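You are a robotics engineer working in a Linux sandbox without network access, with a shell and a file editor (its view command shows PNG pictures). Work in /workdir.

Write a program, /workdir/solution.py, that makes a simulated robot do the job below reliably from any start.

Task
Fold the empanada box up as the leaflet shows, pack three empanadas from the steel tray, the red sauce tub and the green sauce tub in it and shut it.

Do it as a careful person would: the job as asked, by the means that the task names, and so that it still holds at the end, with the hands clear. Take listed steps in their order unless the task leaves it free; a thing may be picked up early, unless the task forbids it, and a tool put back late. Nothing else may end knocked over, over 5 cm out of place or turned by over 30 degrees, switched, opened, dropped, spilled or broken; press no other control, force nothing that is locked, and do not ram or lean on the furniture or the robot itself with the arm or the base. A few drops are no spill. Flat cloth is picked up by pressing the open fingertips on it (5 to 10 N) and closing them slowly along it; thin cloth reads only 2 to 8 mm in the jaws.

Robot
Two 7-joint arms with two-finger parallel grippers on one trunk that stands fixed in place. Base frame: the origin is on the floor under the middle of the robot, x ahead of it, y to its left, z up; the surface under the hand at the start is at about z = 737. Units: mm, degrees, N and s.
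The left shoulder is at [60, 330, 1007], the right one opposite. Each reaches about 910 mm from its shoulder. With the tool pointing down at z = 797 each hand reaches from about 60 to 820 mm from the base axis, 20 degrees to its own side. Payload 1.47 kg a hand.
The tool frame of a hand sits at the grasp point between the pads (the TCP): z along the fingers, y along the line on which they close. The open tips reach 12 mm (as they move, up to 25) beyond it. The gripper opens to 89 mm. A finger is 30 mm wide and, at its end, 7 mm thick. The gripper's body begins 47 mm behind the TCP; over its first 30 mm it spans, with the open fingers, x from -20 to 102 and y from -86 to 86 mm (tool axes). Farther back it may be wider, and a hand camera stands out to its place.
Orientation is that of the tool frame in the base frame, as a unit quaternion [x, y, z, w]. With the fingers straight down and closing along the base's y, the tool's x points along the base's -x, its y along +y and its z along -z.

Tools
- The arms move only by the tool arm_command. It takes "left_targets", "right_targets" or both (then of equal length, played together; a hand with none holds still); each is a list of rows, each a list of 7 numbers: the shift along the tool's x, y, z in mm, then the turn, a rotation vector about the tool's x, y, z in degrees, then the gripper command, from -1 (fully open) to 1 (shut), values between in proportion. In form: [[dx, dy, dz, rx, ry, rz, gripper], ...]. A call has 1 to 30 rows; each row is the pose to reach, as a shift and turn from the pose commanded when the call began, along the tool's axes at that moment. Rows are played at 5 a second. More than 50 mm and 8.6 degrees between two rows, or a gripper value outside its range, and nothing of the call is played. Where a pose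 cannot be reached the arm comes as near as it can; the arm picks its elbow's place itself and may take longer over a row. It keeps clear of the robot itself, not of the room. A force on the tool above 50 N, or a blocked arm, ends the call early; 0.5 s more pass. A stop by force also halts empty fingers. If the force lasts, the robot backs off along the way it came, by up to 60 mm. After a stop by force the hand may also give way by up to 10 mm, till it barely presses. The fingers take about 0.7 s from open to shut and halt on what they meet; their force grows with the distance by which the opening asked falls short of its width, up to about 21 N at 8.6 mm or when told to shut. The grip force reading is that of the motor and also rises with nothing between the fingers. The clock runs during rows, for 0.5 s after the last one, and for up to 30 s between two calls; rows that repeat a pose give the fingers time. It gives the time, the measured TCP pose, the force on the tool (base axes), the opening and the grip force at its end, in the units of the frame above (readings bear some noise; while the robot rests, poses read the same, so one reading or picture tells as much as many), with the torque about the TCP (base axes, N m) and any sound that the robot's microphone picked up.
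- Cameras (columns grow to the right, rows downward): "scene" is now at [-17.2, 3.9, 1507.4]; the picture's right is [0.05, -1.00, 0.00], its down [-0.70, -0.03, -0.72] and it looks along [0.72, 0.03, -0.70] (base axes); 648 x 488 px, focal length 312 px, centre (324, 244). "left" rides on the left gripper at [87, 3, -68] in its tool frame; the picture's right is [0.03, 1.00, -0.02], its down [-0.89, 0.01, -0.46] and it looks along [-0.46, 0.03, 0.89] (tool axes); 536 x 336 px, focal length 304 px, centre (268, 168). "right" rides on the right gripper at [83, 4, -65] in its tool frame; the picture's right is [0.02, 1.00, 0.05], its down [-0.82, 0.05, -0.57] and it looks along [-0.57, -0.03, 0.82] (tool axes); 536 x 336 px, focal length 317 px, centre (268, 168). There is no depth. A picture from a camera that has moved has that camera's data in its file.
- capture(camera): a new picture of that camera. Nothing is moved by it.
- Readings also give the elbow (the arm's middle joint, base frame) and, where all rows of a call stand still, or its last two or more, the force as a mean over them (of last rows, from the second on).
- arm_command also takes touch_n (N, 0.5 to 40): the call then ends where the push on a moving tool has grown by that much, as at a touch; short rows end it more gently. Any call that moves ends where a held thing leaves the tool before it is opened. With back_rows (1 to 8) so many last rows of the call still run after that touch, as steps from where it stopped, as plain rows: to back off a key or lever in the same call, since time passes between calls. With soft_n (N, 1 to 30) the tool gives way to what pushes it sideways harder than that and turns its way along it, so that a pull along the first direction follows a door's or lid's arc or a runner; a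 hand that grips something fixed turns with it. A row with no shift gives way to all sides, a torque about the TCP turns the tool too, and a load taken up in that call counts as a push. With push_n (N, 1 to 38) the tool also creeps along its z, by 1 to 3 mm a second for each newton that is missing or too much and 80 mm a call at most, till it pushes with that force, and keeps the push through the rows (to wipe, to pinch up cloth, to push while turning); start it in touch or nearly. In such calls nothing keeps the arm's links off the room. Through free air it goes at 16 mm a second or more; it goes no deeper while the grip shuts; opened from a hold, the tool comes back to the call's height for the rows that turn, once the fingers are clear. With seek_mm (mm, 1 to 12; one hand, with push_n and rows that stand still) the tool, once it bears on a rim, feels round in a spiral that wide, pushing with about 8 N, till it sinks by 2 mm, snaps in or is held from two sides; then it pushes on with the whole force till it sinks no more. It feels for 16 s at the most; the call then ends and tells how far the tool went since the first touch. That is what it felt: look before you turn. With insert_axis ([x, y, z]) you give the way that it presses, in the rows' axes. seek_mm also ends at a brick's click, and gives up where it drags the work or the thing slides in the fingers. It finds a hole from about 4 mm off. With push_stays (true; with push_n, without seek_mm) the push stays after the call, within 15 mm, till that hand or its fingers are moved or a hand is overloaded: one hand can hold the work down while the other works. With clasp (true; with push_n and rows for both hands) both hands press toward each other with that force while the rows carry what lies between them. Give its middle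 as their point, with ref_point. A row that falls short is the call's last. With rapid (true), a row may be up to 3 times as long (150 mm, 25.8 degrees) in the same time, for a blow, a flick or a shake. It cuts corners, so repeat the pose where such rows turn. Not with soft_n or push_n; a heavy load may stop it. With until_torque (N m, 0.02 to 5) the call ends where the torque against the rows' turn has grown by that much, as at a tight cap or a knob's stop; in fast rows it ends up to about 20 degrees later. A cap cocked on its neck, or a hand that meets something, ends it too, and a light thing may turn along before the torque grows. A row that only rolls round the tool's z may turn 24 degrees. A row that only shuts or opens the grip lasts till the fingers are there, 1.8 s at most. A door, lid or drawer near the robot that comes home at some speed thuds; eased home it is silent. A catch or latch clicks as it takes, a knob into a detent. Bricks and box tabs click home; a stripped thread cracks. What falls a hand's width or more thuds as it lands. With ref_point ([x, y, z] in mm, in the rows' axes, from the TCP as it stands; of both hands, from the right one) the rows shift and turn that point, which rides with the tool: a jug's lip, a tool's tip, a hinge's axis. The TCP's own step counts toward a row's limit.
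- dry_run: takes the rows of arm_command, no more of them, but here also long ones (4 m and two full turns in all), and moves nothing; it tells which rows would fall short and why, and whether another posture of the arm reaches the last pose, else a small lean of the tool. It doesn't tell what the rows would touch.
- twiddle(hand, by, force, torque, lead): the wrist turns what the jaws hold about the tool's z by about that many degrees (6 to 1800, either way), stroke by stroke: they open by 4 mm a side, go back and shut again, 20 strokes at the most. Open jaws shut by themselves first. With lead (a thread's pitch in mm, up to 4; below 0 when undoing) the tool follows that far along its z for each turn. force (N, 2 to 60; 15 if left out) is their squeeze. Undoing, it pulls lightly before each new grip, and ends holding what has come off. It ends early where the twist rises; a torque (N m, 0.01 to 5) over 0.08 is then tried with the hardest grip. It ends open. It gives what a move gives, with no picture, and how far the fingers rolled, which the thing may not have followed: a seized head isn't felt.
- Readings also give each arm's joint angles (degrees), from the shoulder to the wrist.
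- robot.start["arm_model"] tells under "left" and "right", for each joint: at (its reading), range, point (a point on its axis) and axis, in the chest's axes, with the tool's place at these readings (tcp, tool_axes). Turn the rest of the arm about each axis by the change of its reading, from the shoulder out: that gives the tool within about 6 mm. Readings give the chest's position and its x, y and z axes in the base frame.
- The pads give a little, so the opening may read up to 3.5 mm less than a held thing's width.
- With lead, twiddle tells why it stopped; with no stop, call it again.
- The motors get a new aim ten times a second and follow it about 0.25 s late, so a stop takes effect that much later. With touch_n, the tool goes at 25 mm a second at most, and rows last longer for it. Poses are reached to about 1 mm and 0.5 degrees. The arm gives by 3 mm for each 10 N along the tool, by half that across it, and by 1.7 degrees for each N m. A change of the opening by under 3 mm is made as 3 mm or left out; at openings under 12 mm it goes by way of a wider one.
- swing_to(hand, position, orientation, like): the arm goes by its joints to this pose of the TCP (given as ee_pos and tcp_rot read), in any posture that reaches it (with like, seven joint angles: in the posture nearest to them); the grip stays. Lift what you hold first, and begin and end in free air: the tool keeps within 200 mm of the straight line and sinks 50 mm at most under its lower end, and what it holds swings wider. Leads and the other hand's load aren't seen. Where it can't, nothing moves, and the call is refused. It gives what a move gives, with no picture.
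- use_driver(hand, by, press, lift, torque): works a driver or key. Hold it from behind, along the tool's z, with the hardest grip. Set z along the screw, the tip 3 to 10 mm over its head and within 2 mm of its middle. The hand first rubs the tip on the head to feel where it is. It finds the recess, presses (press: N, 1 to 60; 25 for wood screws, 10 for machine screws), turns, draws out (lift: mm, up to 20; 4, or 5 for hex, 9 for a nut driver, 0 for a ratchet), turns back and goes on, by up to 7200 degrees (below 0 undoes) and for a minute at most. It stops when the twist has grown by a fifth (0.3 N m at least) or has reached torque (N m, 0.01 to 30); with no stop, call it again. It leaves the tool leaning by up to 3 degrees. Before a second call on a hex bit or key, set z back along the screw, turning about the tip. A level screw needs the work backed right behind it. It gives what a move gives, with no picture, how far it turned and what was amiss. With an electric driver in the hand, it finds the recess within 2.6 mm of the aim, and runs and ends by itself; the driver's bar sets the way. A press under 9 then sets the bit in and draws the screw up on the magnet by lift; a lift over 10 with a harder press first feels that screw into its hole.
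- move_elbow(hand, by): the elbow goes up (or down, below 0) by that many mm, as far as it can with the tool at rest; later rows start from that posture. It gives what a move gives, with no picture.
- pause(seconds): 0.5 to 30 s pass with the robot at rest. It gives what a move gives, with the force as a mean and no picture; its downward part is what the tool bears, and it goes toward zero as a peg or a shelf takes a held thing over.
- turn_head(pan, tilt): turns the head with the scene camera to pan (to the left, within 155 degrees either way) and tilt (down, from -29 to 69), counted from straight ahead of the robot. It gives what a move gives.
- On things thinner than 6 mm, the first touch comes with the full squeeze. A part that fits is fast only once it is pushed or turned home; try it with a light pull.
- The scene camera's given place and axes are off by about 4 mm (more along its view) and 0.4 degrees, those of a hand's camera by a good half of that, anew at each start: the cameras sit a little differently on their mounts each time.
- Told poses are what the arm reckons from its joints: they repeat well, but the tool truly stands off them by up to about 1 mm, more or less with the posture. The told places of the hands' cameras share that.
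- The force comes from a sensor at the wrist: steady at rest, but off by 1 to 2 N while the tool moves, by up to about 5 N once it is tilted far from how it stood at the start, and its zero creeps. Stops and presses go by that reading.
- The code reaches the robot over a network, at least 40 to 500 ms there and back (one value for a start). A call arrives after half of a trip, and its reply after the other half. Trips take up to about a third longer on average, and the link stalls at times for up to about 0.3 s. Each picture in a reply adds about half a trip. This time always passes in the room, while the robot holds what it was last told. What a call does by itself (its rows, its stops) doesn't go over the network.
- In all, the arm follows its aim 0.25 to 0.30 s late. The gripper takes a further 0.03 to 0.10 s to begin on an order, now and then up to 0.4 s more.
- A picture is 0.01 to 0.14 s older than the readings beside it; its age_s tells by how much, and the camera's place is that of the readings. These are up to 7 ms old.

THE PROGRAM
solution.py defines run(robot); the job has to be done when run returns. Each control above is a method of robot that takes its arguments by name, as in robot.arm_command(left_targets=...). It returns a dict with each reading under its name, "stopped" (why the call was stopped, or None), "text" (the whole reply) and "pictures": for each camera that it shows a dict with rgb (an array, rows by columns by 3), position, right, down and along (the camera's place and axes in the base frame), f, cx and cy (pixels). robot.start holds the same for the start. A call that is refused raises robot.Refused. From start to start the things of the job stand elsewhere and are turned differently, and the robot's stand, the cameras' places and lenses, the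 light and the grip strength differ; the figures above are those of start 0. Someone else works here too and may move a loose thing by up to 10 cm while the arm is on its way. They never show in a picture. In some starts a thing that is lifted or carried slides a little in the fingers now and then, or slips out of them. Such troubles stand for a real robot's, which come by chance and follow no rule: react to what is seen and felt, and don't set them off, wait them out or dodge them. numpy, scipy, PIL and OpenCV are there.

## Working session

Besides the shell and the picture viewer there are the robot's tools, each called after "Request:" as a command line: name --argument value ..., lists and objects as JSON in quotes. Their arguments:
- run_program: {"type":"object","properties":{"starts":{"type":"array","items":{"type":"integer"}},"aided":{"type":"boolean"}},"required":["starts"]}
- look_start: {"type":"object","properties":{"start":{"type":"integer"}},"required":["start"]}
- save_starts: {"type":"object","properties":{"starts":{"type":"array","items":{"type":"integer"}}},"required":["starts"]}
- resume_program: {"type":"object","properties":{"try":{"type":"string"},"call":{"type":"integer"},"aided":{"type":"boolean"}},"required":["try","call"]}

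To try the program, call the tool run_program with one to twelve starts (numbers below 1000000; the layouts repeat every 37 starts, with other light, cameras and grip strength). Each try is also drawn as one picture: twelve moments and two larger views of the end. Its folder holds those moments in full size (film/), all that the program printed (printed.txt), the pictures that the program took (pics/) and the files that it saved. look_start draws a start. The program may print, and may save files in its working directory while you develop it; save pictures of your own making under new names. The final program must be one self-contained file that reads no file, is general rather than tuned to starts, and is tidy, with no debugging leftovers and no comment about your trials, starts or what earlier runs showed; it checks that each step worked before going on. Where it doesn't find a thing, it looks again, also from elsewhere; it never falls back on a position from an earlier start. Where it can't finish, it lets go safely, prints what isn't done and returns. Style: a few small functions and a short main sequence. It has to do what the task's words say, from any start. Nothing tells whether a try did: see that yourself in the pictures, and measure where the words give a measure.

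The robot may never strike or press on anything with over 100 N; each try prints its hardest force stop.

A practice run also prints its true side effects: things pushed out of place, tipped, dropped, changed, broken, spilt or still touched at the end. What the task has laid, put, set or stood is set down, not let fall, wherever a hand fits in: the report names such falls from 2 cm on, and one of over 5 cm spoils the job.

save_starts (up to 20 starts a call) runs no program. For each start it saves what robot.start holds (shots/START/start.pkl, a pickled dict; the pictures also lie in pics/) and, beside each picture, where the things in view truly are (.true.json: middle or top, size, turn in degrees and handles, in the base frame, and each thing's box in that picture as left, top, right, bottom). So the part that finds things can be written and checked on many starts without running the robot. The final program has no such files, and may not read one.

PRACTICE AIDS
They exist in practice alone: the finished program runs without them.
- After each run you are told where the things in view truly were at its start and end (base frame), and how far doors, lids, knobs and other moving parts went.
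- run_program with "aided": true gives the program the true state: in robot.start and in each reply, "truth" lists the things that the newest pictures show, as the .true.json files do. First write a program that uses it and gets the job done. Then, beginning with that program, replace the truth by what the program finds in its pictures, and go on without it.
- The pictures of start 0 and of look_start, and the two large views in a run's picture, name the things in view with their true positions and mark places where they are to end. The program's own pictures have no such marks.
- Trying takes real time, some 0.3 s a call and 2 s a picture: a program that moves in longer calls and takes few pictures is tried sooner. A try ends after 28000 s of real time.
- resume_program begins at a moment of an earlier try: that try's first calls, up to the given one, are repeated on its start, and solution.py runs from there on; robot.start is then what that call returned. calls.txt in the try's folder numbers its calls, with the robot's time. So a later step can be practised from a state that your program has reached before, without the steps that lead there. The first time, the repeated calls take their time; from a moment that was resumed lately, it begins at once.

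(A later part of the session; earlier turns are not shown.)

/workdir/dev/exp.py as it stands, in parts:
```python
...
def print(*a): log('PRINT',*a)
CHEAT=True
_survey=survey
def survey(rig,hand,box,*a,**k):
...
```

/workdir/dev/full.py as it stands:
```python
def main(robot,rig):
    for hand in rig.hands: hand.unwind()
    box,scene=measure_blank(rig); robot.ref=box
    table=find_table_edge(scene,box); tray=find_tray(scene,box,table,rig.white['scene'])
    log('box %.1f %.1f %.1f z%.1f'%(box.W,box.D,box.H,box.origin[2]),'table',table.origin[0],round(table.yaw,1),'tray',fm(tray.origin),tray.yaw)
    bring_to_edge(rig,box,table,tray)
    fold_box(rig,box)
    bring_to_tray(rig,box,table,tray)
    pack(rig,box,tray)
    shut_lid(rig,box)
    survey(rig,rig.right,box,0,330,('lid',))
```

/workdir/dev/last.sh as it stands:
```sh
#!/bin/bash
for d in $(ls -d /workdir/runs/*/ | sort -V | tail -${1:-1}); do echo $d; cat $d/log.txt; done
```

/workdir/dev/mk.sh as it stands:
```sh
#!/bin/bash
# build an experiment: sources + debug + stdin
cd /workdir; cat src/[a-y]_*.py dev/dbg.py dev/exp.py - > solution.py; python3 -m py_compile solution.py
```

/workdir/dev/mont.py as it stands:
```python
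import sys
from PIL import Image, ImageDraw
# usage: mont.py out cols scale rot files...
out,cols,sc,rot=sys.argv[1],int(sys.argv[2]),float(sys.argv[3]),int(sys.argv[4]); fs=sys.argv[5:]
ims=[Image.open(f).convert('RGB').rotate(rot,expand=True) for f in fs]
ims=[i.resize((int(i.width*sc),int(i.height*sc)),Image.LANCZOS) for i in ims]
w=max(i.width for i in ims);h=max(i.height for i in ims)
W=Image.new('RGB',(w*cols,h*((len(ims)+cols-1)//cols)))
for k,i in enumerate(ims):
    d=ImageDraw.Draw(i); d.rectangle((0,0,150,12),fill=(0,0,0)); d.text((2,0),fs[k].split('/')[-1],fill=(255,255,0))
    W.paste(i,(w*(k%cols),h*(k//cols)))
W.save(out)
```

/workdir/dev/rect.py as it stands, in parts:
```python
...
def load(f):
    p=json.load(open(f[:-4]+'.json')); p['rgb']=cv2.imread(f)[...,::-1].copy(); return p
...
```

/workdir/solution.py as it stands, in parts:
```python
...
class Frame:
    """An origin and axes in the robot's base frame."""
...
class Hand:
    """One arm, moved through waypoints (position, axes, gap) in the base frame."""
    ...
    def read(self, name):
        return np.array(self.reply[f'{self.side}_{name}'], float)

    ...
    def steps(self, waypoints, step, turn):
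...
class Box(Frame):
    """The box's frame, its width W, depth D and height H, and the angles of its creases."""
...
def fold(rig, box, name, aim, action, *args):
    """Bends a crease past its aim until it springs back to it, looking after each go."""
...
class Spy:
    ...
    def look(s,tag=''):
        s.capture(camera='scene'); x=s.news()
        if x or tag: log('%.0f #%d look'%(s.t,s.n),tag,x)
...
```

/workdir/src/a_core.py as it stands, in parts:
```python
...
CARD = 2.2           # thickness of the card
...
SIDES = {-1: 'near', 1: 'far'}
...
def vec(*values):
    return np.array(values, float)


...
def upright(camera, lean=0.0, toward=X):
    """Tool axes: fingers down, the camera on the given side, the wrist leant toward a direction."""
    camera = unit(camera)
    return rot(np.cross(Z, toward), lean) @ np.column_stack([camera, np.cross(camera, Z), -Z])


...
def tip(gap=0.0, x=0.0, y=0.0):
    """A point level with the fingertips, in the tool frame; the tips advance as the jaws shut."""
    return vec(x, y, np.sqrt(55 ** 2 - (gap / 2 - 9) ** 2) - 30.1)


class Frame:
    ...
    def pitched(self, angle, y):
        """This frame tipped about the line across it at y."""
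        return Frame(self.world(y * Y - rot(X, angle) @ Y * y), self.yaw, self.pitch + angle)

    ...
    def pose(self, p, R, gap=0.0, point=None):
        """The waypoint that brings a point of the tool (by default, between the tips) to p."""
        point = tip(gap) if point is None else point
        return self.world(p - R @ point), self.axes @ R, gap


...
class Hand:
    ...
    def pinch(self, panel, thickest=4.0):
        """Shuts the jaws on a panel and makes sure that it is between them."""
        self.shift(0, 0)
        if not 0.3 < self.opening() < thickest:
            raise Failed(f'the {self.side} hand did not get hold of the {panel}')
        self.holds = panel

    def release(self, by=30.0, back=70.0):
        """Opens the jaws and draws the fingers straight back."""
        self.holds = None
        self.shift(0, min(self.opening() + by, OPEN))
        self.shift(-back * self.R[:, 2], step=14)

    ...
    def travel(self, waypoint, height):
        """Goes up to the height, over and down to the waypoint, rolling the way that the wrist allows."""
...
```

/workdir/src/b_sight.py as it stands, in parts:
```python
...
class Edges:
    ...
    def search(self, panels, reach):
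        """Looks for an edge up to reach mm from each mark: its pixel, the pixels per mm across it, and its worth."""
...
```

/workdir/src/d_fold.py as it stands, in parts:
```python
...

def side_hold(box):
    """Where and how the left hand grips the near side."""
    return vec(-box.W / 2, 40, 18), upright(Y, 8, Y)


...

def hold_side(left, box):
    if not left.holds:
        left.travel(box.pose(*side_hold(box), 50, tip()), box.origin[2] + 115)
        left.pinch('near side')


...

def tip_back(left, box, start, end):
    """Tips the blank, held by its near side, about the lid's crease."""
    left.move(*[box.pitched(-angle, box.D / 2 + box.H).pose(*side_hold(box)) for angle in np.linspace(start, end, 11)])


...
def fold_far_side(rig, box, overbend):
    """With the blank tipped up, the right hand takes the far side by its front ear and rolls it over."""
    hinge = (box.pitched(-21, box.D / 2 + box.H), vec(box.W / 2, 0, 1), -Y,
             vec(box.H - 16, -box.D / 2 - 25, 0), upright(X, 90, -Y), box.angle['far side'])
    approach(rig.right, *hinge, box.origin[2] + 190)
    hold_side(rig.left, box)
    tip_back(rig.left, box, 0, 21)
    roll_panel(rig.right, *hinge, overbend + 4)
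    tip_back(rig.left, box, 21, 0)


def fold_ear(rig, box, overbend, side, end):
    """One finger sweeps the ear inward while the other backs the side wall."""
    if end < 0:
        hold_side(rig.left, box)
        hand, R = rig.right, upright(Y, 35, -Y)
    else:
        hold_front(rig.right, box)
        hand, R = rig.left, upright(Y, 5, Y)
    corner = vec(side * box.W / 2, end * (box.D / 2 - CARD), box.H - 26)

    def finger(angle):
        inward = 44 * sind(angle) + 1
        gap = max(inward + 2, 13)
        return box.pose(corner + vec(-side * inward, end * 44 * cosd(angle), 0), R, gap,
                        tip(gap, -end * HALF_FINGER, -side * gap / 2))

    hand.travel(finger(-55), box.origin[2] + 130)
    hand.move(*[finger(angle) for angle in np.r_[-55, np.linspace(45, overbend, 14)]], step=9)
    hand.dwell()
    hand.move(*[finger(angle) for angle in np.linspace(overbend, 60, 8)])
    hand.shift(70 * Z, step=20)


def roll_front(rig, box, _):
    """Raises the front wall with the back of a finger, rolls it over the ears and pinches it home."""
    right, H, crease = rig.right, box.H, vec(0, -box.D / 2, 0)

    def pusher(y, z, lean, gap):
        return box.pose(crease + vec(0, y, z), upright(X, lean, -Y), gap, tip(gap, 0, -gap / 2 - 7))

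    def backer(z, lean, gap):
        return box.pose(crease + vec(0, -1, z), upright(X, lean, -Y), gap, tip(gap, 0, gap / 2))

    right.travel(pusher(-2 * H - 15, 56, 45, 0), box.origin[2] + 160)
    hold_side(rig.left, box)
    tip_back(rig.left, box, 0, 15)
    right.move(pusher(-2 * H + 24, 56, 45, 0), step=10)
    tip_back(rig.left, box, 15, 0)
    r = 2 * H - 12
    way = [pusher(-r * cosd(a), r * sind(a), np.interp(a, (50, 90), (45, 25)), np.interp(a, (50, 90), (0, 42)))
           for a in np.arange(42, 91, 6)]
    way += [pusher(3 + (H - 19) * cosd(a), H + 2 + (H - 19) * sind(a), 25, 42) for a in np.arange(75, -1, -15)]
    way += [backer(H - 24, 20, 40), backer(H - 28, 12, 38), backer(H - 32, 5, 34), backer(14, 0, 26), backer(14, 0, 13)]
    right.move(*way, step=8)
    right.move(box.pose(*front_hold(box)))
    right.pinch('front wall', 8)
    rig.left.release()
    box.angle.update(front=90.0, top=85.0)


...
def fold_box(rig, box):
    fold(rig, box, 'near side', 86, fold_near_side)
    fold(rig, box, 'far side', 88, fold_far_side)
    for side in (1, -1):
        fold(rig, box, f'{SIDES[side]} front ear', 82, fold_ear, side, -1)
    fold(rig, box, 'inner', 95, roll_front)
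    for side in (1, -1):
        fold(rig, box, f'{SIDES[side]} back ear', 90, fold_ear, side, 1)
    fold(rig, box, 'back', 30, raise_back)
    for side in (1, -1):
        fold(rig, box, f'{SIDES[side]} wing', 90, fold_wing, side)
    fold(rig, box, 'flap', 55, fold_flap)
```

Request:
run_program --starts '[0]' --aided true

```text
start 0: the program ran to its end; ended at 288 s after 140 calls; force stops 0; side effects: eb box left side is still touched; eb box inner is still touched; picture: runs/046_start0/film.png
truly, at the start (base frame, mm): empanada box middle [548.0, 227.0, 738.0], turned -10.0 degrees; empanada middle [579.0, -161.0, 755.0], turned -111.0 degrees; empanada box inside top [548.0, 228.0, 739.0], turned -10.0 degrees; empanada middle [715.0, -198.0, 755.0], turned -110.0 degrees; empanada middle [636.0, -212.0, 755.0], turned -120.0 degrees; sauce tub middle [495.0, -203.0, 755.0], turned -88.0 degrees; sauce tub middle [521.0, -99.0, 755.0], turned -156.0 degrees; empanada box left side middle [416.0, 249.0, 738.0], turned to 0.0 degrees (shut 90.0, open 0.0); empanada box left front ear middle [396.0, 128.0, 738.0], turned to -0.0 degrees (shut 90.0, open 0.0); empanada box front wall middle [527.0, 104.0, 738.0], turned to -0.0 degrees (shut 90.0, open 0.0); empanada box wall top middle [522.0, 74.0, 738.0], turned to -0.0 degrees (shut 90.0, open 0.0); empanada box inner wall middle [516.0, 45.0, 738.0], turned to -0.0 degrees (shut 90.0, open 0.0); steel tray middle [615.0, -180.0, 743.0], turned -104.0 degrees; empanada box left back ear middle [437.0, 370.0, 738.0], turned to 0.0 degrees (shut 90.0, open 0.0); empanada box back wall middle [569.0, 349.0, 738.0], turned to -0.0 degrees (shut 90.0, open 0.0); empanada box right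 side middle [679.0, 204.0, 738.0], turned to 0.0 degrees (shut 90.0, open 0.0)
truly, at the end (base frame, mm): empanada box middle [474.0, 211.0, 738.0], turned 10.0 degrees; empanada middle [579.0, -161.0, 755.0], turned -111.0 degrees; empanada box inside top [474.0, 212.0, 739.0], turned 10.0 degrees; empanada middle [715.0, -198.0, 755.0], turned -110.0 degrees; empanada middle [636.0, -212.0, 755.0], turned -120.0 degrees; sauce tub middle [495.0, -203.0, 755.0], turned -88.0 degrees; sauce tub middle [521.0, -99.0, 755.0], turned -156.0 degrees; empanada box inner wall middle [492.0, 108.0, 802.0], turned to 71.5 degrees (shut 90.0, open 0.0); empanada box front wall middle [493.0, 100.0, 761.0], turned to 54.7 degrees (shut 90.0, open 0.0); empanada box wall top middle [496.0, 84.0, 786.0], turned to 25.0 degrees (shut 90.0, open 0.0); empanada box left side middle [370.0, 193.0, 766.0], turned to 89.7 degrees (shut 90.0, open 0.0); empanada box left back ear middle [347.0, 314.0, 766.0], turned to -5.7 degrees (shut 90.0, open 0.0); empanada box back wall middle [453.0, 333.0, 738.0], turned to -0.1 degrees (shut 90.0, open 0.0); empanada box right side middle [604.0, 234.0, 746.0], turned to 17.7 degrees (shut 90.0, open 0.0); empanada box left lid wing middle [309.0, 435.0, 738.0], turned to 1.4 degrees (shut 90.0, open 0.0); empanada box lid middle [432.0, 452.0, 738.0], turned to 0.1 degrees (shut 90.0, open 0.0)
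truly, parts that move: empanada box left side turns from 90 (shut) to 0 (open) degrees: 0 at the start, 0 to 145.4 on the way, 89.7 at the end; empanada box left front ear turns from 90 (shut) to 0 (open) degrees: -0 at the start, -17.3 to 136.9 on the way, 87.9 at the end; empanada box front wall turns from 90 (shut) to 0 (open) degrees: -0 at the start, -10.7 to 58.1 on the way, 54.7 at the end; empanada box wall top turns from 90 (shut) to 0 (open) degrees: -0 at the start, -3.3 to 60.9 on the way, 25 at the end; empanada box inner wall turns from 90 (shut) to 0 (open) degrees: -0 at the start, -2.7 to 71.5 on the way, 71.5 at the end; empanada box left back ear turns from 90 (shut) to 0 (open) degrees: 0 at the start, -17.3 to 0 on the way, -5.7 at the end; empanada box back wall turns from 90 (shut) to 0 (open) degrees: -0 at the start, -1 to 9.7 on the way, -0.1 at the end; empanada box right side turns from 90 (shut) to 0 (open) degrees: 0 at the start, 0 to 145.1 on the way, 17.7 at the end
```

```bash
cd /workdir && dev/last.sh
```

```text
/workdir/runs/046_start0/
box 209.7 190.6 55.9 z737.0 table 367.0 11.4 tray 615.2,-181.6,745.0 -18
98 #51 survey q0.99 at(483,205,4) err(0.0,0.5,-0.2)
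117 #64 survey q0.99 at(475,203,8) err(0.5,0.3,-0.3)
132 #73 survey q0.94 at(476,203,8) err(0.7,0.8,-0.2)
163 #87 survey q0.86 at(473,205,8) err(0.6,0.6,-0.3) ns=83/86 nfe=0/-6 nbe=0/-6
210 #106 survey q0.90 at(474,205,8) err(0.4,0.4,-0.3) ns=86/90 nfe=0/-5 nbe=0/-6 fs=85/85
237 #117 survey q0.85 at(473,205,8) err(-0.3,0.4,0.0) nfe=0/-5 nbe=0/-6 ffe=94/5CHEAT
264 #128 survey q0.89 at(473,205,8) err(-0.7,0.4,-0.1) nfe=81/81 nbe=0/-5
#137 FAIL main:1222 > fold_box:932 > fold:922 > roll_front:866 > pinch:1203 > pinch:188 Failed('the right hand did not get hold of the front wall')
left [364. 233. 779.] J [-102.   15.  110.  162.  -17.   21.  122.] F [-0.2  1.4  4.1]
right [487. 113. 775.] J [ 30.  42.  20.  90. -18.  50.  49.] F [-5.4 -4.4 19.8]
287 #140 look end box(474,211,738)y10 t0 fw=55 iw=71 lbe=-6 lfe=88 llw=1 ls=90 rfe=64 rs=18 wt=25
pinches [2.0, 2.0, 38.1]
```

```bash
cd /workdir && cat > dev/res.py <<'E'
# usage: res.py RUN CALL < body ; builds solution.py that restores the state of that survey
import sys,pickle,subprocess,numpy as np,textwrap,re
exec(open('/workdir/dev/off.py').read())
run,call=sys.argv[1],int(sys.argv[2]); S=[]
with open(f'/workdir/runs/{run}/surveys.pkl','rb') as f:
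    while True:
        try: S.append(pickle.load(f))
        except EOFError: break
s=[x for x in S if x['n']<=call][-1]; s.pop('truth'); s.pop('args')
code=f'''
def main(robot,rig):
    s=pickle.loads({pickle.dumps(s)!r})
    box=Box((0,0,0),0); box.__dict__.update(s['after']); rig.error.update(s['error']); rig.white=s['white']; robot.ref=box; robot.n=robot.__dict__.get('n',0)+{call}
    for h,(a,b,c,d) in zip(rig.hands,s['holds']): h.holds,h.gap,h.lens,h.squint=a,b,c,d
    left,right=rig.hands; WORLD.update(s.get('world',{{}})); table,tray=[Frame(*WORLD[k]) if k in WORLD else None for k in('table','tray')]
'''+textwrap.indent(sys.stdin.read(),'    ')
subprocess.run('/workdir/dev/mk.sh',input=code,text=True)
E
python3 - <<'E'
s=open('/workdir/dev/exp.py').read()
s=s.replace("CHEAT=True\n","CHEAT=True; WORLD={}\n").replace("args=a,","args=a,world=WORLD,")
s+='''def trace(robot,k=4):
    """moves in short calls and looks after each"""
    robot.verbose=True; _m=Hand.move
    def move(s,*w,step=40.,turn=8.,**o):
        if o or not robot.verbose: return _m(s,*w,step=step,turn=turn,**o)
        todo=list(s.steps(w,step,turn))
        for i in range(0,len(todo),k): _m(s,*todo[i:i+k],step=50,turn=8.5); robot.look()
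    Hand.move=move
'''
open('/workdir/dev/exp.py','w').write(s)
s=open('/workdir/dev/full.py').read()
s=s.replace("    bring_to_edge","    WORLD.update(table=(table.origin,table.yaw),tray=(tray.origin,tray.yaw))\n    bring_to_edge")
open('/workdir/dev/full.py','w').write(s)
E
python3 dev/res.py 046_start0 106 <<'E'
trace(robot)
fold(rig, box, 'far front ear', 82, fold_ear, 1, -1)
E
```

```text
(no output)
```

Request:
resume_program --try "046_start0" --call 106 --aided true

```text
start 0: the program ran to its end; ended at 250 s after 38 calls; force stops 0; side effects: eb box left side is still touched; picture: runs/047_start0/film.png
truly, at the start (base frame, mm): empanada box middle [548.0, 227.0, 738.0], turned -10.0 degrees; empanada middle [579.0, -161.0, 755.0], turned -111.0 degrees; empanada box inside top [548.0, 228.0, 739.0], turned -10.0 degrees; empanada middle [715.0, -198.0, 755.0], turned -110.0 degrees; empanada middle [636.0, -212.0, 755.0], turned -120.0 degrees; sauce tub middle [495.0, -203.0, 755.0], turned -88.0 degrees; sauce tub middle [521.0, -99.0, 755.0], turned -156.0 degrees; empanada box left side middle [416.0, 249.0, 738.0], turned to 0.0 degrees (shut 90.0, open 0.0); empanada box left front ear middle [396.0, 128.0, 738.0], turned to -0.0 degrees (shut 90.0, open 0.0); empanada box front wall middle [527.0, 104.0, 738.0], turned to -0.0 degrees (shut 90.0, open 0.0); empanada box wall top middle [522.0, 74.0, 738.0], turned to -0.0 degrees (shut 90.0, open 0.0); empanada box inner wall middle [516.0, 45.0, 738.0], turned to -0.0 degrees (shut 90.0, open 0.0); steel tray middle [615.0, -180.0, 743.0], turned -104.0 degrees; empanada box left back ear middle [437.0, 370.0, 738.0], turned to 0.0 degrees (shut 90.0, open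 0.0); empanada box back wall middle [569.0, 349.0, 738.0], turned to -0.0 degrees (shut 90.0, open 0.0); empanada box right side middle [679.0, 204.0, 738.0], turned to 0.0 degrees (shut 90.0, open 0.0)
truly, at the end (base frame, mm): empanada box middle [473.0, 205.0, 739.0], turned 8.0 degrees; empanada middle [579.0, -161.0, 755.0], turned -111.0 degrees; empanada box inside top [473.0, 207.0, 740.0], turned 8.0 degrees; empanada middle [715.0, -198.0, 755.0], turned -110.0 degrees; empanada middle [636.0, -212.0, 755.0], turned -120.0 degrees; sauce tub middle [495.0, -203.0, 755.0], turned -88.0 degrees; sauce tub middle [521.0, -99.0, 755.0], turned -156.0 degrees; empanada box left side middle [369.0, 190.0, 768.0], turned to 89.2 degrees (shut 90.0, open 0.0); empanada box left back ear middle [349.0, 311.0, 767.0], turned to -5.4 degrees (shut 90.0, open 0.0); empanada box back wall middle [456.0, 328.0, 739.0], turned to 0.3 degrees (shut 90.0, open 0.0); empanada box left front ear middle [384.0, 69.0, 768.0], turned to -5.4 degrees (shut 90.0, open 0.0); empanada box front wall middle [491.0, 82.0, 739.0], turned to -1.2 degrees (shut 90.0, open 0.0); empanada box left lid wing middle [314.0, 434.0, 740.0], turned to 1.4 degrees (shut 90.0, open 0.0); empanada box right side middle [580.0, 221.0, 766.0], turned to 85.6 degrees (shut 90.0, open 0.0); empanada box right front ear middle [594.0, 99.0, 767.0], turned to 5.4 degrees (shut 90.0, open 0.0); empanada box wall top middle [495.0, 52.0, 739.0], turned to 1.3 degrees (shut 90.0, open 0.0)
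truly, parts that move: empanada box left side turns from 90 (shut) to 0 (open) degrees: 0 at the start, 0 to 145.4 on the way, 89.2 at the end; empanada box left front ear turns from 90 (shut) to 0 (open) degrees: -0 at the start, -17.3 to -0 on the way, -5.4 at the end; empanada box front wall turns from 90 (shut) to 0 (open) degrees: -0 at the start, -13.6 to 0.8 on the way, -1.2 at the end; empanada box wall top turns from 90 (shut) to 0 (open) degrees: -0 at the start, -3.3 to 8.4 on the way, 1.3 at the end; empanada box inner wall turns from 90 (shut) to 0 (open) degrees: -0 at the start, -2.7 to 2.3 on the way, 1.3 at the end; empanada box left back ear turns from 90 (shut) to 0 (open) degrees: 0 at the start, -17.3 to 0 on the way, -5.4 at the end; empanada box back wall turns from 90 (shut) to 0 (open) degrees: -0 at the start, -1 to 9.7 on the way, 0.3 at the end; empanada box right side turns from 90 (shut) to 0 (open) degrees: 0 at the start, 0 to 145.1 on the way, 85.6 at the end
```

```bash
cd /workdir && dev/last.sh
```

```text
/workdir/runs/047_start0/
214 #110 r 53.5,-114.9,177.7 F -0.3,-0.4,0.4 g56   bw=-1 box(473,205,738)y8 t0 fw=1 lbe=-6 lfe=-5 llw=1 ls=90 rfe=1 rs=85
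216 #112 r 145.1,-144.3,130.3 F -0.5,-0.1,0.6 g12   
217 #114 r 145.6,-144.9,41.9 F -0.3,-0.3,0.7 g12   
220 #116 r 123.6,-148.7,41.0 F 0.4,-0.4,0.4 g22   rfe=11 rs=88
221 #118 r 93.2,-152.8,41.6 F 3.4,-1.0,1.3 g34   bw=1 box(471,201,740)y7 t1 fw=-6 iw=1 rfe=27 rs=104 wt=4
223 #120 r 90.4,-139.4,40.5 F 5.1,-8.2,1.5 g47   bw=2 box(471,204,743)y8 t2 fw=-11 iw=2 ls=91 rs=113 wt=6
225 #122 r 91.3,-119.3,43.1 F 5.5,-9.8,5.4 g48   box(472,205,743)y8 t3 fw=-14 ls=90 rfe=23 rs=124 wt=8
225 #123 look  rfe=24
226 #124 r 96.4,-100.2,44.6 F 4.7,-9.6,6.4 g39   box(472,206,743)y8 t3 fw=-12 rfe=20 rs=126 wt=7
228 #126 r 97.1,-95.0,44.2 F 4.3,-7.9,4.5 g35   box(472,207,742)y9 t2 fw=-11 rfe=18 wt=6
237 #129 r 85.7,-108.1,41.8 F 1.5,0.7,2.8 g46   bw=0 box(468,195,738)y3 t0 fw=0 iw=1 rfe=-2 rs=139 wt=1
240 #131 r 88.4,-141.9,42.6 F 1.3,-0.4,4.4 g42   box(471,199,740)y5 t0 fw=-3 rfe=4 rs=137 wt=2
241 #133 r 87.3,-141.8,110.1 F -0.3,-0.8,0.5 g41   box(473,205,739)y8 t0 fw=-2 ls=89 rfe=5 rs=86 wt=1
243 #135 r 73.0,-134.7,212.0 F -0.1,-0.2,0.5 g48   box(473,205,739)y8 t1
246 #137 r 17.3,-107.5,211.6 F -0.4,-0.6,0.4 g76   fw=-1
247 #139 r -12.2,-93.2,212.3 F -0.2,-0.4,0.5 g88   
249 #141 r -14.3,-92.7,212.2 F -0.5,-0.4,0.4 g88   
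249 #142 look  lbe=-5
249 #144 survey q0.85 at(473,205,8) err(-0.3,0.2,0.1) TILT1 ns=86/89 nfe=0/-5 nbe=0/-5 fs=85/86 ffe=93/5CHEAT
pinches None
```

```bash
cd /workdir && sed -n '/^def fold_ear/,/^def roll_front/p' runs/041_start0/solution.py; grep -n "fold_ear(" runs/03*_start0/solution.py | grep -v def; cat runs/030_start0/log.txt | grep -i look | head; cat runs/031_start0/log.txt | cut -c1-160 | head -40
```

```text
def fold_ear(hand, box, side, end, R, overbend=150, hold=2):
    """Sweeps an ear inward with the shut fingers, far enough that it springs back to a right angle."""
    corner, inward, out = vec(side * box.W / 2, end * box.D / 2, 12), -side * X, end * Y
    last = HALF_FINGER + CARD + 45 * sind(overbend)
    way = [box.pose(corner + a * inward + b * out, R)
           for a, b in ((-45, 38), (35, 38), (52, 10), (55, -25), (50, -50), (last, -50))]
    hand.travel(way[0], box.origin[2] + 130)
    hand.move(*way[1:], step=10)
    [hand.wait(hold / 2) for _ in range(2)]
    hand.robot.look('max')
    hand.move(box.pose(corner + 50 * inward - 75 * out, R), step=10)
    hand.shift(90 * Z)


def roll_front(left, right, box):
runs/030_start0/solution.py:426:        fold_ear(right,box,s,-1,upright(X,30,-Y)); robot.look(); J()
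runs/031_start0/solution.py:438:    fold_ear(left,box,1,1,upright(X,10,Y),158); robot.look()
runs/031_start0/solution.py:440:        fold_ear(left,box,-1,1,upright(X,10,Y),ob,h); left.picture(); robot.note('after',ob,h)
9 #3 look  box(548,227,738)y-10 t0
27 #10 look goal 461.9,238.0,737.0 box(478,241,738)y3 t0
60 #21 look  box(479,241,738)y3 t0 lbe=-9 lfe=-9 ls=142
65 #24 look  lbe=-1 lfe=-1 ls=84
90 #34 look  bw=2 box(473,256,788)y4 t14 fw=-8 iw=-2 ls=92 rfe=-6 rs=145 wt=-3
112 #41 look  bw=-3 box(473,241,739)y3 t1 fw=1 ls=90 rfe=1 rs=86 wt=1
124 #46 look max bw=-2 box(473,241,739)y3 t0 iw=0 rfe=156 rs=82
127 #49 look  box(473,241,738)y3 t0 ls=91 rfe=89 rs=78
138 #54 look max box(473,242,738)y3 t0 lfe=154 ls=90
141 #57 look  box(473,241,738)y3 t0 lfe=87
192 #11 look max bw=-1 box(473,242,738)y3 t0 fw=90 iw=98 lbe=-1 lfe=90 ls=91 rbe=161 rfe=90 rlw=1 rs=89 wt=82
194 #14 look  rbe=93
205 #20 look max lbe=146 ls=90 wt=83
208 after 135 1 lbe=83 l=3
218 #29 look max lbe=145
221 after 135 1 lbe=85
240 #38 look max lbe=146
243 after 135 10 lbe=87
302 #47 look max iw=97 lbe=146
305 after 135 50 lbe=87
317 #57 look max lbe=161 ls=89
320 after 158 2 lbe=94
J [-95.  52. 103. 146. -50.  59.  48.] [47. 45.  2. 84. -2. 51. 47.]
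324 #61 r 0.6,-109.5,35.5 F -0.1,-0.1,0.3 g6   bw=-5 box(474,232,778)y3 t24 iw=98
324 #62 look  
328 #63 l 1.8,422.1,260.6 F 0.9,0.1,-0.8 g0   box(474,232,777)y3 t24 lf=1
329 #64 l -0.1,423.6,102.3 F 0.7,0.6,-0.5 g0   
331 #65 l -0.4,375.5,100.2 F 0.5,0.5,-0.7 g0   l=2
334 #67 r 0.4,-93.8,37.7 F -0.1,-0.3,0.1 g6   bw=10 box(474,241,738)y3 t0 iw=97 l=14
335 #68 l -0.8,356.4,143.9 F 0.5,0.7,-1.5 g0   bw=15 box(474,241,739)y3 t1 l=18 lf=2
337 #69 l -0.3,329.5,182.4 F 0.2,0.7,-1.2 g0   bw=23 l=20
338 #70 l -0.5,294.0,214.2 F 0.7,1.1,-0.9 g0   bw=31 box(474,241,738)y3 t0 l=23
340 #71 l -0.2,251.3,233.3 F 0.6,0.6,-1.1 g0   bw=40 l=24
341 #72 l -0.3,207.2,244.5 F 0.3,0.6,-0.7 g0   bw=50
343 #73 l -0.1,163.6,247.2 F 0.8,1.0,-0.4 g0   bw=61 l=23
347 #74 l -1.0,119.4,59.8 F -0.7,1.6,3.4 g0   bw=87 lf=1
347 #75 look  rbe=92
360 #77 l -0.2,218.1,242.1 F 0.5,0.6,-0.8 g0   wt=84
364 #78 l -0.4,356.3,143.1 F 0.3,0.4,-0.8 g0   l=16
365 #79 l -0.4,406.2,144.1 F 0.8,1.2,-0.1 g0   
365 #80 look  
J [-98.  84.  92.  79. -40. 104.  -9.] [47. 45.  2. 84. -2. 51. 47.]
```

```bash
cd /workdir && python3 - <<'E'
s=open('src/d_fold.py').read()
def rep(a,b):
    global s
    assert a in s,a
    s=s.replace(a,b)
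rep('''def side_hold(box):
    """Where and how the left hand grips the near side."""
    return vec(-box.W / 2, 40, 18), upright(Y, 8, Y)''','''def side_hold(box, side):
    """Where and how the left hand grips a side wall."""
    return vec(side * box.W / 2, 40, 18), upright(Y, 8, Y)''')
rep('''def hold_side(left, box):
    if not left.holds:
        left.travel(box.pose(*side_hold(box), 50, tip()), box.origin[2] + 115)
        left.pinch('near side')''','''def hold_side(left, box, side):
    if left.holds != f'{SIDES[side]} side':
        if left.holds:
            left.release()
        left.travel(box.pose(*side_hold(box, side), 50, tip()), box.origin[2] + 115)
        left.pinch(f'{SIDES[side]} side')''')
rep('''def tip_back(left, box, start, end):
    """Tips the blank, held by its near side, about the lid's crease."""
    left.move(*[box.pitched(-angle, box.D / 2 + box.H).pose(*side_hold(box)) for angle in np.linspace(start, end, 11)])''','''def tip_back(left, box, side, start, end):
    """Tips the blank, held by a side wall, about the lid's crease."""
    hold_side(left, box, side)
    left.move(*[box.pitched(-angle, box.D / 2 + box.H).pose(*side_hold(box, side))
                for angle in np.linspace(start, end, 11)])''')
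rep('''    hold_side(rig.left, box)
    tip_back(rig.left, box, 0, 21)''','''    tip_back(rig.left, box, -1, 0, 21)''')
rep("tip_back(rig.left, box, 21, 0)","tip_back(rig.left, box, -1, 21, 0)")
rep('''    hold_side(rig.left, box)
    tip_back(rig.left, box, 0, 15)''','''    tip_back(rig.left, box, 1, 0, 15)''')
rep("tip_back(rig.left, box, 15, 0)","tip_back(rig.left, box, 1, 15, 0)")
rep("        hold_side(rig.left, box)\n","        hold_side(rig.left, box, side)\n")
rep("end * (box.D / 2 - CARD), box.H - 26)","end * (box.D / 2 - CARD), 28)")
rep('''    for side in (1, -1):
        fold(rig, box, f'{SIDES[side]} front ear\'''','''    for side in (-1, 1):
        fold(rig, box, f'{SIDES[side]} front ear\'''')
open('src/d_fold.py','w').write(s)
E
cat > dev/ed.py <<'E'
import glob
def rep(a,b):
    hits=[f for f in glob.glob('/workdir/src/*.py') if a in open(f).read()]
    assert len(hits)==1,(hits,a)
    s=open(hits[0]).read(); assert s.count(a)==1,(s.count(a),a)
    open(hits[0],'w').write(s.replace(a,b))
def func(name,new):
    """replace a top-level def or a method"""
    import re
    for f in glob.glob('/workdir/src/*.py'):
        s=open(f).read(); m=re.search(r'^( *)def %s\('%name,s,re.M)
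        if m:
            ind=len(m[1]); e=re.search(r'\n\n* {0,%d}\S'%ind,s[m.start():])
            end=m.start()+e.start() if e else len(s.rstrip('\n'))
            open(f,'w').write(s[:m.start()]+new.strip('\n')+s[end:]); return
    raise KeyError(name)
E
dev/mk.sh < dev/full.py
```

```text
(no output)
```

Request:
run_program --starts '[0,5,8]' --aided true

```text
start 0: the program ran to its end; ended at 161 s after 86 calls; force stops 0; side effects: the hand isn't clear of eb box; picture: runs/048_start0/film.png
truly, at the start (base frame, mm): empanada box middle [548.0, 227.0, 738.0], turned -10.0 degrees; empanada middle [579.0, -161.0, 755.0], turned -111.0 degrees; empanada box inside top [548.0, 228.0, 739.0], turned -10.0 degrees; empanada middle [715.0, -198.0, 755.0], turned -110.0 degrees; empanada middle [636.0, -212.0, 755.0], turned -120.0 degrees; sauce tub middle [495.0, -203.0, 755.0], turned -88.0 degrees; sauce tub middle [521.0, -99.0, 755.0], turned -156.0 degrees; empanada box left side middle [416.0, 249.0, 738.0], turned to 0.0 degrees (shut 90.0, open 0.0); empanada box left front ear middle [396.0, 128.0, 738.0], turned to -0.0 degrees (shut 90.0, open 0.0); empanada box front wall middle [527.0, 104.0, 738.0], turned to -0.0 degrees (shut 90.0, open 0.0); empanada box wall top middle [522.0, 74.0, 738.0], turned to -0.0 degrees (shut 90.0, open 0.0); empanada box inner wall middle [516.0, 45.0, 738.0], turned to -0.0 degrees (shut 90.0, open 0.0); steel tray middle [615.0, -180.0, 743.0], turned -104.0 degrees; empanada box left back ear middle [437.0, 370.0, 738.0], turned to 0.0 degrees (shut 90.0, open 0.0); empanada box back wall middle [569.0, 349.0, 738.0], turned to -0.0 degrees (shut 90.0, open 0.0); empanada box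 right side middle [679.0, 204.0, 738.0], turned to 0.0 degrees (shut 90.0, open 0.0)
truly, at the end (base frame, mm): empanada box middle [474.0, 204.0, 738.0], turned 8.0 degrees; empanada middle [579.0, -161.0, 755.0], turned -111.0 degrees; empanada box inside top [473.0, 205.0, 739.0], turned 8.0 degrees; empanada middle [715.0, -198.0, 755.0], turned -110.0 degrees; empanada middle [636.0, -212.0, 755.0], turned -120.0 degrees; sauce tub middle [495.0, -203.0, 755.0], turned -88.0 degrees; empanada box back wall middle [455.0, 327.0, 738.0], turned to 0.0 degrees (shut 90.0, open 0.0); empanada box left front ear middle [385.0, 67.0, 766.0], turned to -0.9 degrees (shut 90.0, open 0.0); empanada box left side middle [367.0, 188.0, 766.0], turned to 85.4 degrees (shut 90.0, open 0.0); empanada box left back ear middle [349.0, 309.0, 766.0], turned to -0.9 degrees (shut 90.0, open 0.0); empanada box right side middle [606.0, 223.0, 738.0], turned to 0.0 degrees (shut 90.0, open 0.0); empanada box front wall middle [492.0, 81.0, 738.0], turned to 0.0 degrees (shut 90.0, open 0.0); empanada box lid middle [438.0, 446.0, 738.0], turned to -0.0 degrees (shut 90.0, open 0.0); empanada box wall top middle [496.0, 51.0, 738.0], turned to 0.1 degrees (shut 90.0, open 0.0); empanada box inner wall middle [500.0, 21.0, 738.0], turned to 0.0 degrees (shut 90.0, open 0.0); empanada box right lid wing middle [561.0, 468.0, 738.0], turned to 0.0 degrees (shut 90.0, open 0.0)
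truly, parts that move: empanada box left side turns from 90 (shut) to 0 (open) degrees: 0 at the start, 0 to 145.1 on the way, 85.4 at the end; empanada box left front ear turns from 90 (shut) to 0 (open) degrees: -0 at the start, -14.9 to -0 on the way, -0.9 at the end; empanada box front wall turns from 90 (shut) to 0 (open) degrees: -0 at the start, -0 to -0 on the way, 0 at the end; empanada box wall top turns from 90 (shut) to 0 (open) degrees: -0 at the start, -0 to 0.1 on the way, 0.1 at the end; empanada box inner wall turns from 90 (shut) to 0 (open) degrees: -0 at the start, -0 to -0 on the way, 0 at the end; empanada box left back ear turns from 90 (shut) to 0 (open) degrees: 0 at the start, -14.9 to 0 on the way, -0.9 at the end; empanada box back wall turns from 90 (shut) to 0 (open) degrees: -0 at the start, -0 to -0 on the way, 0 at the end; empanada box right side turns from 90 (shut) to 0 (open) degrees: 0 at the start, 0 to 0 on the way, 0 at the end

start 5: the program ran to its end; ended at 195 s after 106 calls; force stops 0; side effects: none; picture: runs/048_start5/film.png
truly, at the start (base frame, mm): empanada box middle [426.0, 419.0, 734.0], turned -11.0 degrees; empanada middle [517.0, -15.0, 753.0], turned -134.0 degrees; empanada box inside top [426.0, 420.0, 735.0], turned -11.0 degrees; empanada middle [467.0, 32.0, 753.0], turned -128.0 degrees; empanada middle [568.0, -61.0, 753.0], turned -127.0 degrees; sauce tub middle [419.0, 91.0, 753.0], turned 116.0 degrees; sauce tub middle [383.0, 29.0, 753.0], turned -111.0 degrees; steel tray middle [494.0, 5.0, 739.0], turned -130.0 degrees; empanada box front wall middle [403.0, 308.0, 734.0], turned to -0.0 degrees (shut 90.0, open 0.0); empanada box back wall middle [448.0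, 529.0, 734.0], turned to -0.0 degrees (shut 90.0, open 0.0); empanada box left side middle [288.0, 447.0, 734.0], turned to 0.0 degrees (shut 90.0, open 0.0); empanada box wall top middle [398.0, 282.0, 734.0], turned to -0.0 degrees (shut 90.0, open 0.0); empanada box right side middle [563.0, 391.0, 734.0], turned to 0.0 degrees (shut 90.0, open 0.0); empanada box inner wall middle [393.0, 256.0, 734.0], turned to -0.0 degrees (shut 90.0, open 0.0); empanada box left front ear middle [265.0, 332.0, 734.0], turned to -0.0 degrees (shut 90.0, open 0.0); empanada box left back ear middle [311.0, 556.0, 734.0], turned to 0.0 degrees (shut 90.0, open 0.0)
truly, at the end (base frame, mm): empanada box middle [362.0, 377.0, 734.0], turned 9.0 degrees; empanada middle [517.0, -15.0, 753.0], turned -134.0 degrees; empanada box inside top [362.0, 378.0, 735.0], turned 9.0 degrees; empanada middle [467.0, 32.0, 753.0], turned -128.0 degrees; empanada middle [568.0, -61.0, 753.0], turned -127.0 degrees; sauce tub middle [419.0, 91.0, 753.0], turned 116.0 degrees; sauce tub middle [383.0, 29.0, 753.0], turned -111.0 degrees; empanada box left side middle [246.0, 358.0, 758.0], turned to 85.2 degrees (shut 90.0, open 0.0); empanada box left back ear middle [228.0, 469.0, 758.0], turned to -0.9 degrees (shut 90.0, open 0.0); empanada box right front ear middle [519.0, 283.0, 734.0], turned to 0.0 degrees (shut 90.0, open 0.0); empanada box back wall middle [344.0, 488.0, 734.0], turned to -0.0 degrees (shut 90.0, open 0.0); empanada box left front ear middle [264.0, 242.0, 758.0], turned to -0.8 degrees (shut 90.0, open 0.0); empanada box inner wall middle [388.0, 213.0, 734.0], turned to 0.0 degrees (shut 90.0, open 0.0); empanada box wall top middle [384.0, 239.0, 734.0], turned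 to 0.1 degrees (shut 90.0, open 0.0); empanada box front wall middle [380.0, 266.0, 734.0], turned to 0.0 degrees (shut 90.0, open 0.0); empanada box right side middle [501.0, 399.0, 734.0], turned to 0.0 degrees (shut 90.0, open 0.0)
truly, parts that move: empanada box front wall turns from 90 (shut) to 0 (open) degrees: -0 at the start, -0 to -0 on the way, 0 at the end; empanada box back wall turns from 90 (shut) to 0 (open) degrees: -0 at the start, -0 to -0 on the way, -0 at the end; empanada box left side turns from 90 (shut) to 0 (open) degrees: 0 at the start, 0 to 144.7 on the way, 85.2 at the end; empanada box wall top turns from 90 (shut) to 0 (open) degrees: -0 at the start, -0 to 0.1 on the way, 0.1 at the end; empanada box right side turns from 90 (shut) to 0 (open) degrees: 0 at the start, 0 to 0 on the way, 0 at the end; empanada box inner wall turns from 90 (shut) to 0 (open) degrees: -0 at the start, -0 to -0 on the way, 0 at the end; empanada box left front ear turns from 90 (shut) to 0 (open) degrees: -0 at the start, -14.6 to -0 on the way, -0.8 at the end; empanada box left back ear turns from 90 (shut) to 0 (open) degrees: 0 at the start, -14.6 to 0 on the way, -0.9 at the end

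start 8: the program ran to its end; ended at 190 s after 108 calls; force stops 0; side effects: none; picture: runs/048_start8/film.png
truly, at the start (base frame, mm): empanada box middle [432.0, 319.0, 734.0], turned 19.0 degrees; empanada middle [499.0, -57.0, 751.0], turned -72.0 degrees; empanada box inside top [432.0, 320.0, 735.0], turned 19.0 degrees; empanada middle [440.0, -97.0, 751.0], turned 110.0 degrees; empanada middle [361.0, -97.0, 751.0], turned 124.0 degrees; sauce tub middle [572.0, -132.0, 752.0], turned -146.0 degrees; sauce tub middle [565.0, -18.0, 752.0], turned -107.0 degrees; steel tray middle [469.0, -91.0, 739.0], turned 101.0 degrees; empanada box front wall middle [473.0, 198.0, 734.0], turned to -0.0 degrees (shut 90.0, open 0.0); empanada box right side middle [554.0, 360.0, 734.0], turned to 0.0 degrees (shut 90.0, open 0.0); empanada box wall top middle [483.0, 168.0, 734.0], turned to -0.0 degrees (shut 90.0, open 0.0); empanada box left side middle [310.0, 278.0, 734.0], turned to 0.0 degrees (shut 90.0, open 0.0); empanada box back wall middle [391.0, 441.0, 734.0], turned to -0.0 degrees (shut 90.0, open 0.0); empanada box right front ear middle [594.0, 243.0, 734.0], turned to -0.0 degrees (shut 90.0, open 0.0); empanada box inner wall middle [493.0, 138.0, 734.0], turned to -0.0 degrees (shut 90.0, open 0.0); empanada box left front ear middle [350.0, 160.0, 734.0], turned to -0.0 degrees (shut 90.0, open 0.0)
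truly, at the end (base frame, mm): empanada box middle [359.0, 264.0, 734.0], turned 2.0 degrees; empanada middle [499.0, -57.0, 751.0], turned -72.0 degrees; empanada box inside top [359.0, 265.0, 735.0], turned 2.0 degrees; empanada middle [440.0, -97.0, 751.0], turned 110.0 degrees; empanada middle [361.0, -97.0, 751.0], turned 124.0 degrees; sauce tub middle [572.0, -132.0, 752.0], turned -146.0 degrees; sauce tub middle [565.0, -18.0, 752.0], turned -107.0 degrees; empanada box left side middle [257.0, 260.0, 763.0], turned to 85.0 degrees (shut 90.0, open 0.0); empanada box left back ear middle [252.0, 386.0, 763.0], turned to -0.7 degrees (shut 90.0, open 0.0); empanada box right front ear middle [492.0, 145.0, 734.0], turned to 0.0 degrees (shut 90.0, open 0.0); empanada box back wall middle [355.0, 392.0, 734.0], turned to -0.0 degrees (shut 90.0, open 0.0); empanada box left front ear middle [261.0, 136.0, 763.0], turned to -0.8 degrees (shut 90.0, open 0.0); empanada box inner wall middle [366.0, 73.0, 734.0], turned to -0.0 degrees (shut 90.0, open 0.0); empanada box wall top middle [365.0, 104.0, 734.0], turned to 0.1 degrees (shut 90.0, open 0.0); empanada box front wall middle [364.0, 136.0, 734.0], turned to 0.0 degrees (shut 90.0, open 0.0); empanada box right side middle [488.0, 269.0, 734.0], turned to 0.0 degrees (shut 90.0, open 0.0)
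truly, parts that move: empanada box front wall turns from 90 (shut) to 0 (open) degrees: -0 at the start, -0 to -0 on the way, 0 at the end; empanada box right side turns from 90 (shut) to 0 (open) degrees: 0 at the start, 0 to 0 on the way, 0 at the end; empanada box wall top turns from 90 (shut) to 0 (open) degrees: -0 at the start, -0 to 0.1 on the way, 0.1 at the end; empanada box left side turns from 90 (shut) to 0 (open) degrees: 0 at the start, 0 to 144.3 on the way, 85 at the end; empanada box back wall turns from 90 (shut) to 0 (open) degrees: -0 at the start, -0 to -0 on the way, -0 at the end; empanada box right front ear turns from 90 (shut) to 0 (open) degrees: -0 at the start, -0 to -0 on the way, 0 at the end; empanada box inner wall turns from 90 (shut) to 0 (open) degrees: -0 at the start, -0 to -0 on the way, -0 at the end; empanada box left front ear turns from 90 (shut) to 0 (open) degrees: -0 at the start, -13 to -0 on the way, -0.8 at the end
```

```bash
cd /workdir && dev/last.sh 3
```

```text
/workdir/runs/048_start0/
box 209.8 190.6 56.0 z737.1 table 367.0 11.2 tray 615.0,-182.4,745.1 -18
98 #51 survey q0.98 at(484,206,4) err(0.7,0.7,0.0)
118 #64 survey q0.99 at(476,201,8) err(0.2,-0.1,-0.2)
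132 #73 survey q0.95 at(477,201,8) err(0.5,0.5,-0.2)
#83 FAIL main:1233 > fold_box:930 > fold:924 > fold_near_side:792 > shift:178 > move:174 Failed('the left hand could not go on: it fell short')
left [472. 265. 778.] J [-75.  43.  74. 140. -48.  36.  43.] F [ 0.5  0.4 -0.4]
right [384. 115. 876.] J [-17.  31.  71. 127. -63.  27.   3.] F [-0.1 -0.2  0.3]
160 #86 look end box(474,204,738)y8 t0 lbe=-1 lfe=-1 ls=85
pinches None
/workdir/runs/048_start5/
box 231.1 175.7 48.6 z732.7 table 291.0 11.6 tray 494.4,5.3,740.7 -39
98 #51 survey q0.92 at(377,381,2) err(0.3,0.0,-0.1)
119 #64 survey q0.94 at(369,377,7) err(0.8,-0.4,0.4)
138 #77 survey q0.94 at(364,377,9) err(0.2,0.3,-0.1)
152 #86 survey q0.92 at(365,377,9) err(0.9,0.4,-0.1)
184 #100 survey q0.90 at(362,377,9) err(0.7,0.1,-0.3) ns=85/85
#103 FAIL main:1233 > fold_box:931 > fold:924 > fold_far_side:819 > tip_back:766 > hold_side:754 > travel:211 > move:174 Failed('the left hand could not go on: it fell short')
left [257. 405. 837.] J [-145.   95.  109.  168.  -64.   94.  108.] F [0.4 0.2 0.3]
right [535. 231. 852.] J [-123.  -54.  150.   83.  109.   71.  -34.] F [-0.3  0.4 -0.5]
195 #106 look end box(362,377,734)y9 t0 lbe=-1 lfe=-1 ls=85
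pinches None
/workdir/runs/048_start8/
box 199.5 197.6 58.3 z732.8 table 227.0 1.0 tray 473.7,-90.0,740.8 12
94 #50 survey q0.94 at(375,264,5) err(0.4,-0.8,0.2)
112 #63 survey q0.96 at(365,264,3) err(0.9,-0.4,0.2)
130 #76 survey q0.96 at(361,263,2) err(0.1,-1.0,0.0)
149 #87 survey q0.92 at(362,263,2) err(0.6,-0.3,0.1)
179 #101 survey q0.91 at(359,264,2) err(-0.0,-0.7,-0.0) ns=85/85
#105 FAIL main:1233 > fold_box:931 > fold:924 > fold_far_side:819 > tip_back:766 > hold_side:754 > travel:213 > move:174 Failed('the left hand could not go on: it fell short')
left [257. 305. 814.] J [-175.   46.  174.  181.    4.   45.   89.] F [-0.4 -0.3 -0.5]
right [507.  89. 864.] J [-119.  -36.  140.  114.  109.   76.  -47.] F [ 0.3  1.2 -1.2]
189 #108 look end box(359,264,734)y2 t0 lbe=-1 lfe=-1 ls=85
pinches None
```

```bash
cd /workdir && python3 - <<'E'
import pickle,numpy as np,json,glob
np.set_printoptions(precision=2,suppress=True,linewidth=200)
s=pickle.load(open('shots/0/start.pkl','rb'))
m=s['arm_model']
for h in('left',):
    a=m[h]; print({k:v for k,v in a.items() if k!='joints'} if isinstance(a,dict) else '')
    for j in (a['joints'] if isinstance(a,dict) else a): print(j)
print([j['range'] for j in m['right']['joints']])
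for i in range(12):
    t=json.load(open(glob.glob(f'shots/{i}/pics/*scene*.true.json')[0]))
    t=t if isinstance(t,list) else t.get('things',t)
    d={x['name']:x for x in t}
    g=lambda n:(np.round(d[n].get('centre') or d[n].get('middle'))[:2],d[n].get('yaw')) if n in d else None
    print(i,g('empanada box'),g('steel tray'),[g(n) for n in d if 'leaf' in n])
E
```

```text
{'at': [77.0, -15.77, -51.15, 119.53, -12.89, 70.98, -148.86], 'range': [[-175.0, 175.0], [-116.0, 118.0], [-175.0, 175.0], [-3.0, 181.0], [-175.0, 175.0], [-95.0, 178.0], [-175.0, 175.0]], 'point': [[60.0, 330.0, 0.0], [60.0, 330.0, 0.0], [42.1, 407.6, 282.0], [89.1, 385.9, 290.9], [396.0, 220.2, 250.7], [396.0, 220.2, 250.7], [461.0, 180.8, 153.7]], 'axis': [[0.0, 0.0, -1.0], [0.9744, 0.225, 0.0], [0.0612, -0.2648, -0.9624], [0.4425, 0.8714, -0.2117], [-0.8086, 0.4898, 0.326], [0.5179, 0.8555, -0.0009], [0.0006, 0.0007, 1.0]], 'slides': [False, False, False, False, False, False, False], 'tcp': [460.9, 180.7, 3.9], 'tool_axes': [[-1.0, 0.0008, 0.0006], [0.0008, 1.0, -0.0007], [-0.0006, -0.0007, -1.0]]}Traceback (most recent call last):
  File "<stdin>", line 7, in <module>
KeyError: 'joints'
```

```bash
cd /workdir && python3 dev/mont.py pics/a.png 2 1 0 $(ls runs/048_start5/pics/*scene.png | tail -1) $(ls runs/048_start8/pics/*scene.png | tail -1)
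```

```text
(no output)
```

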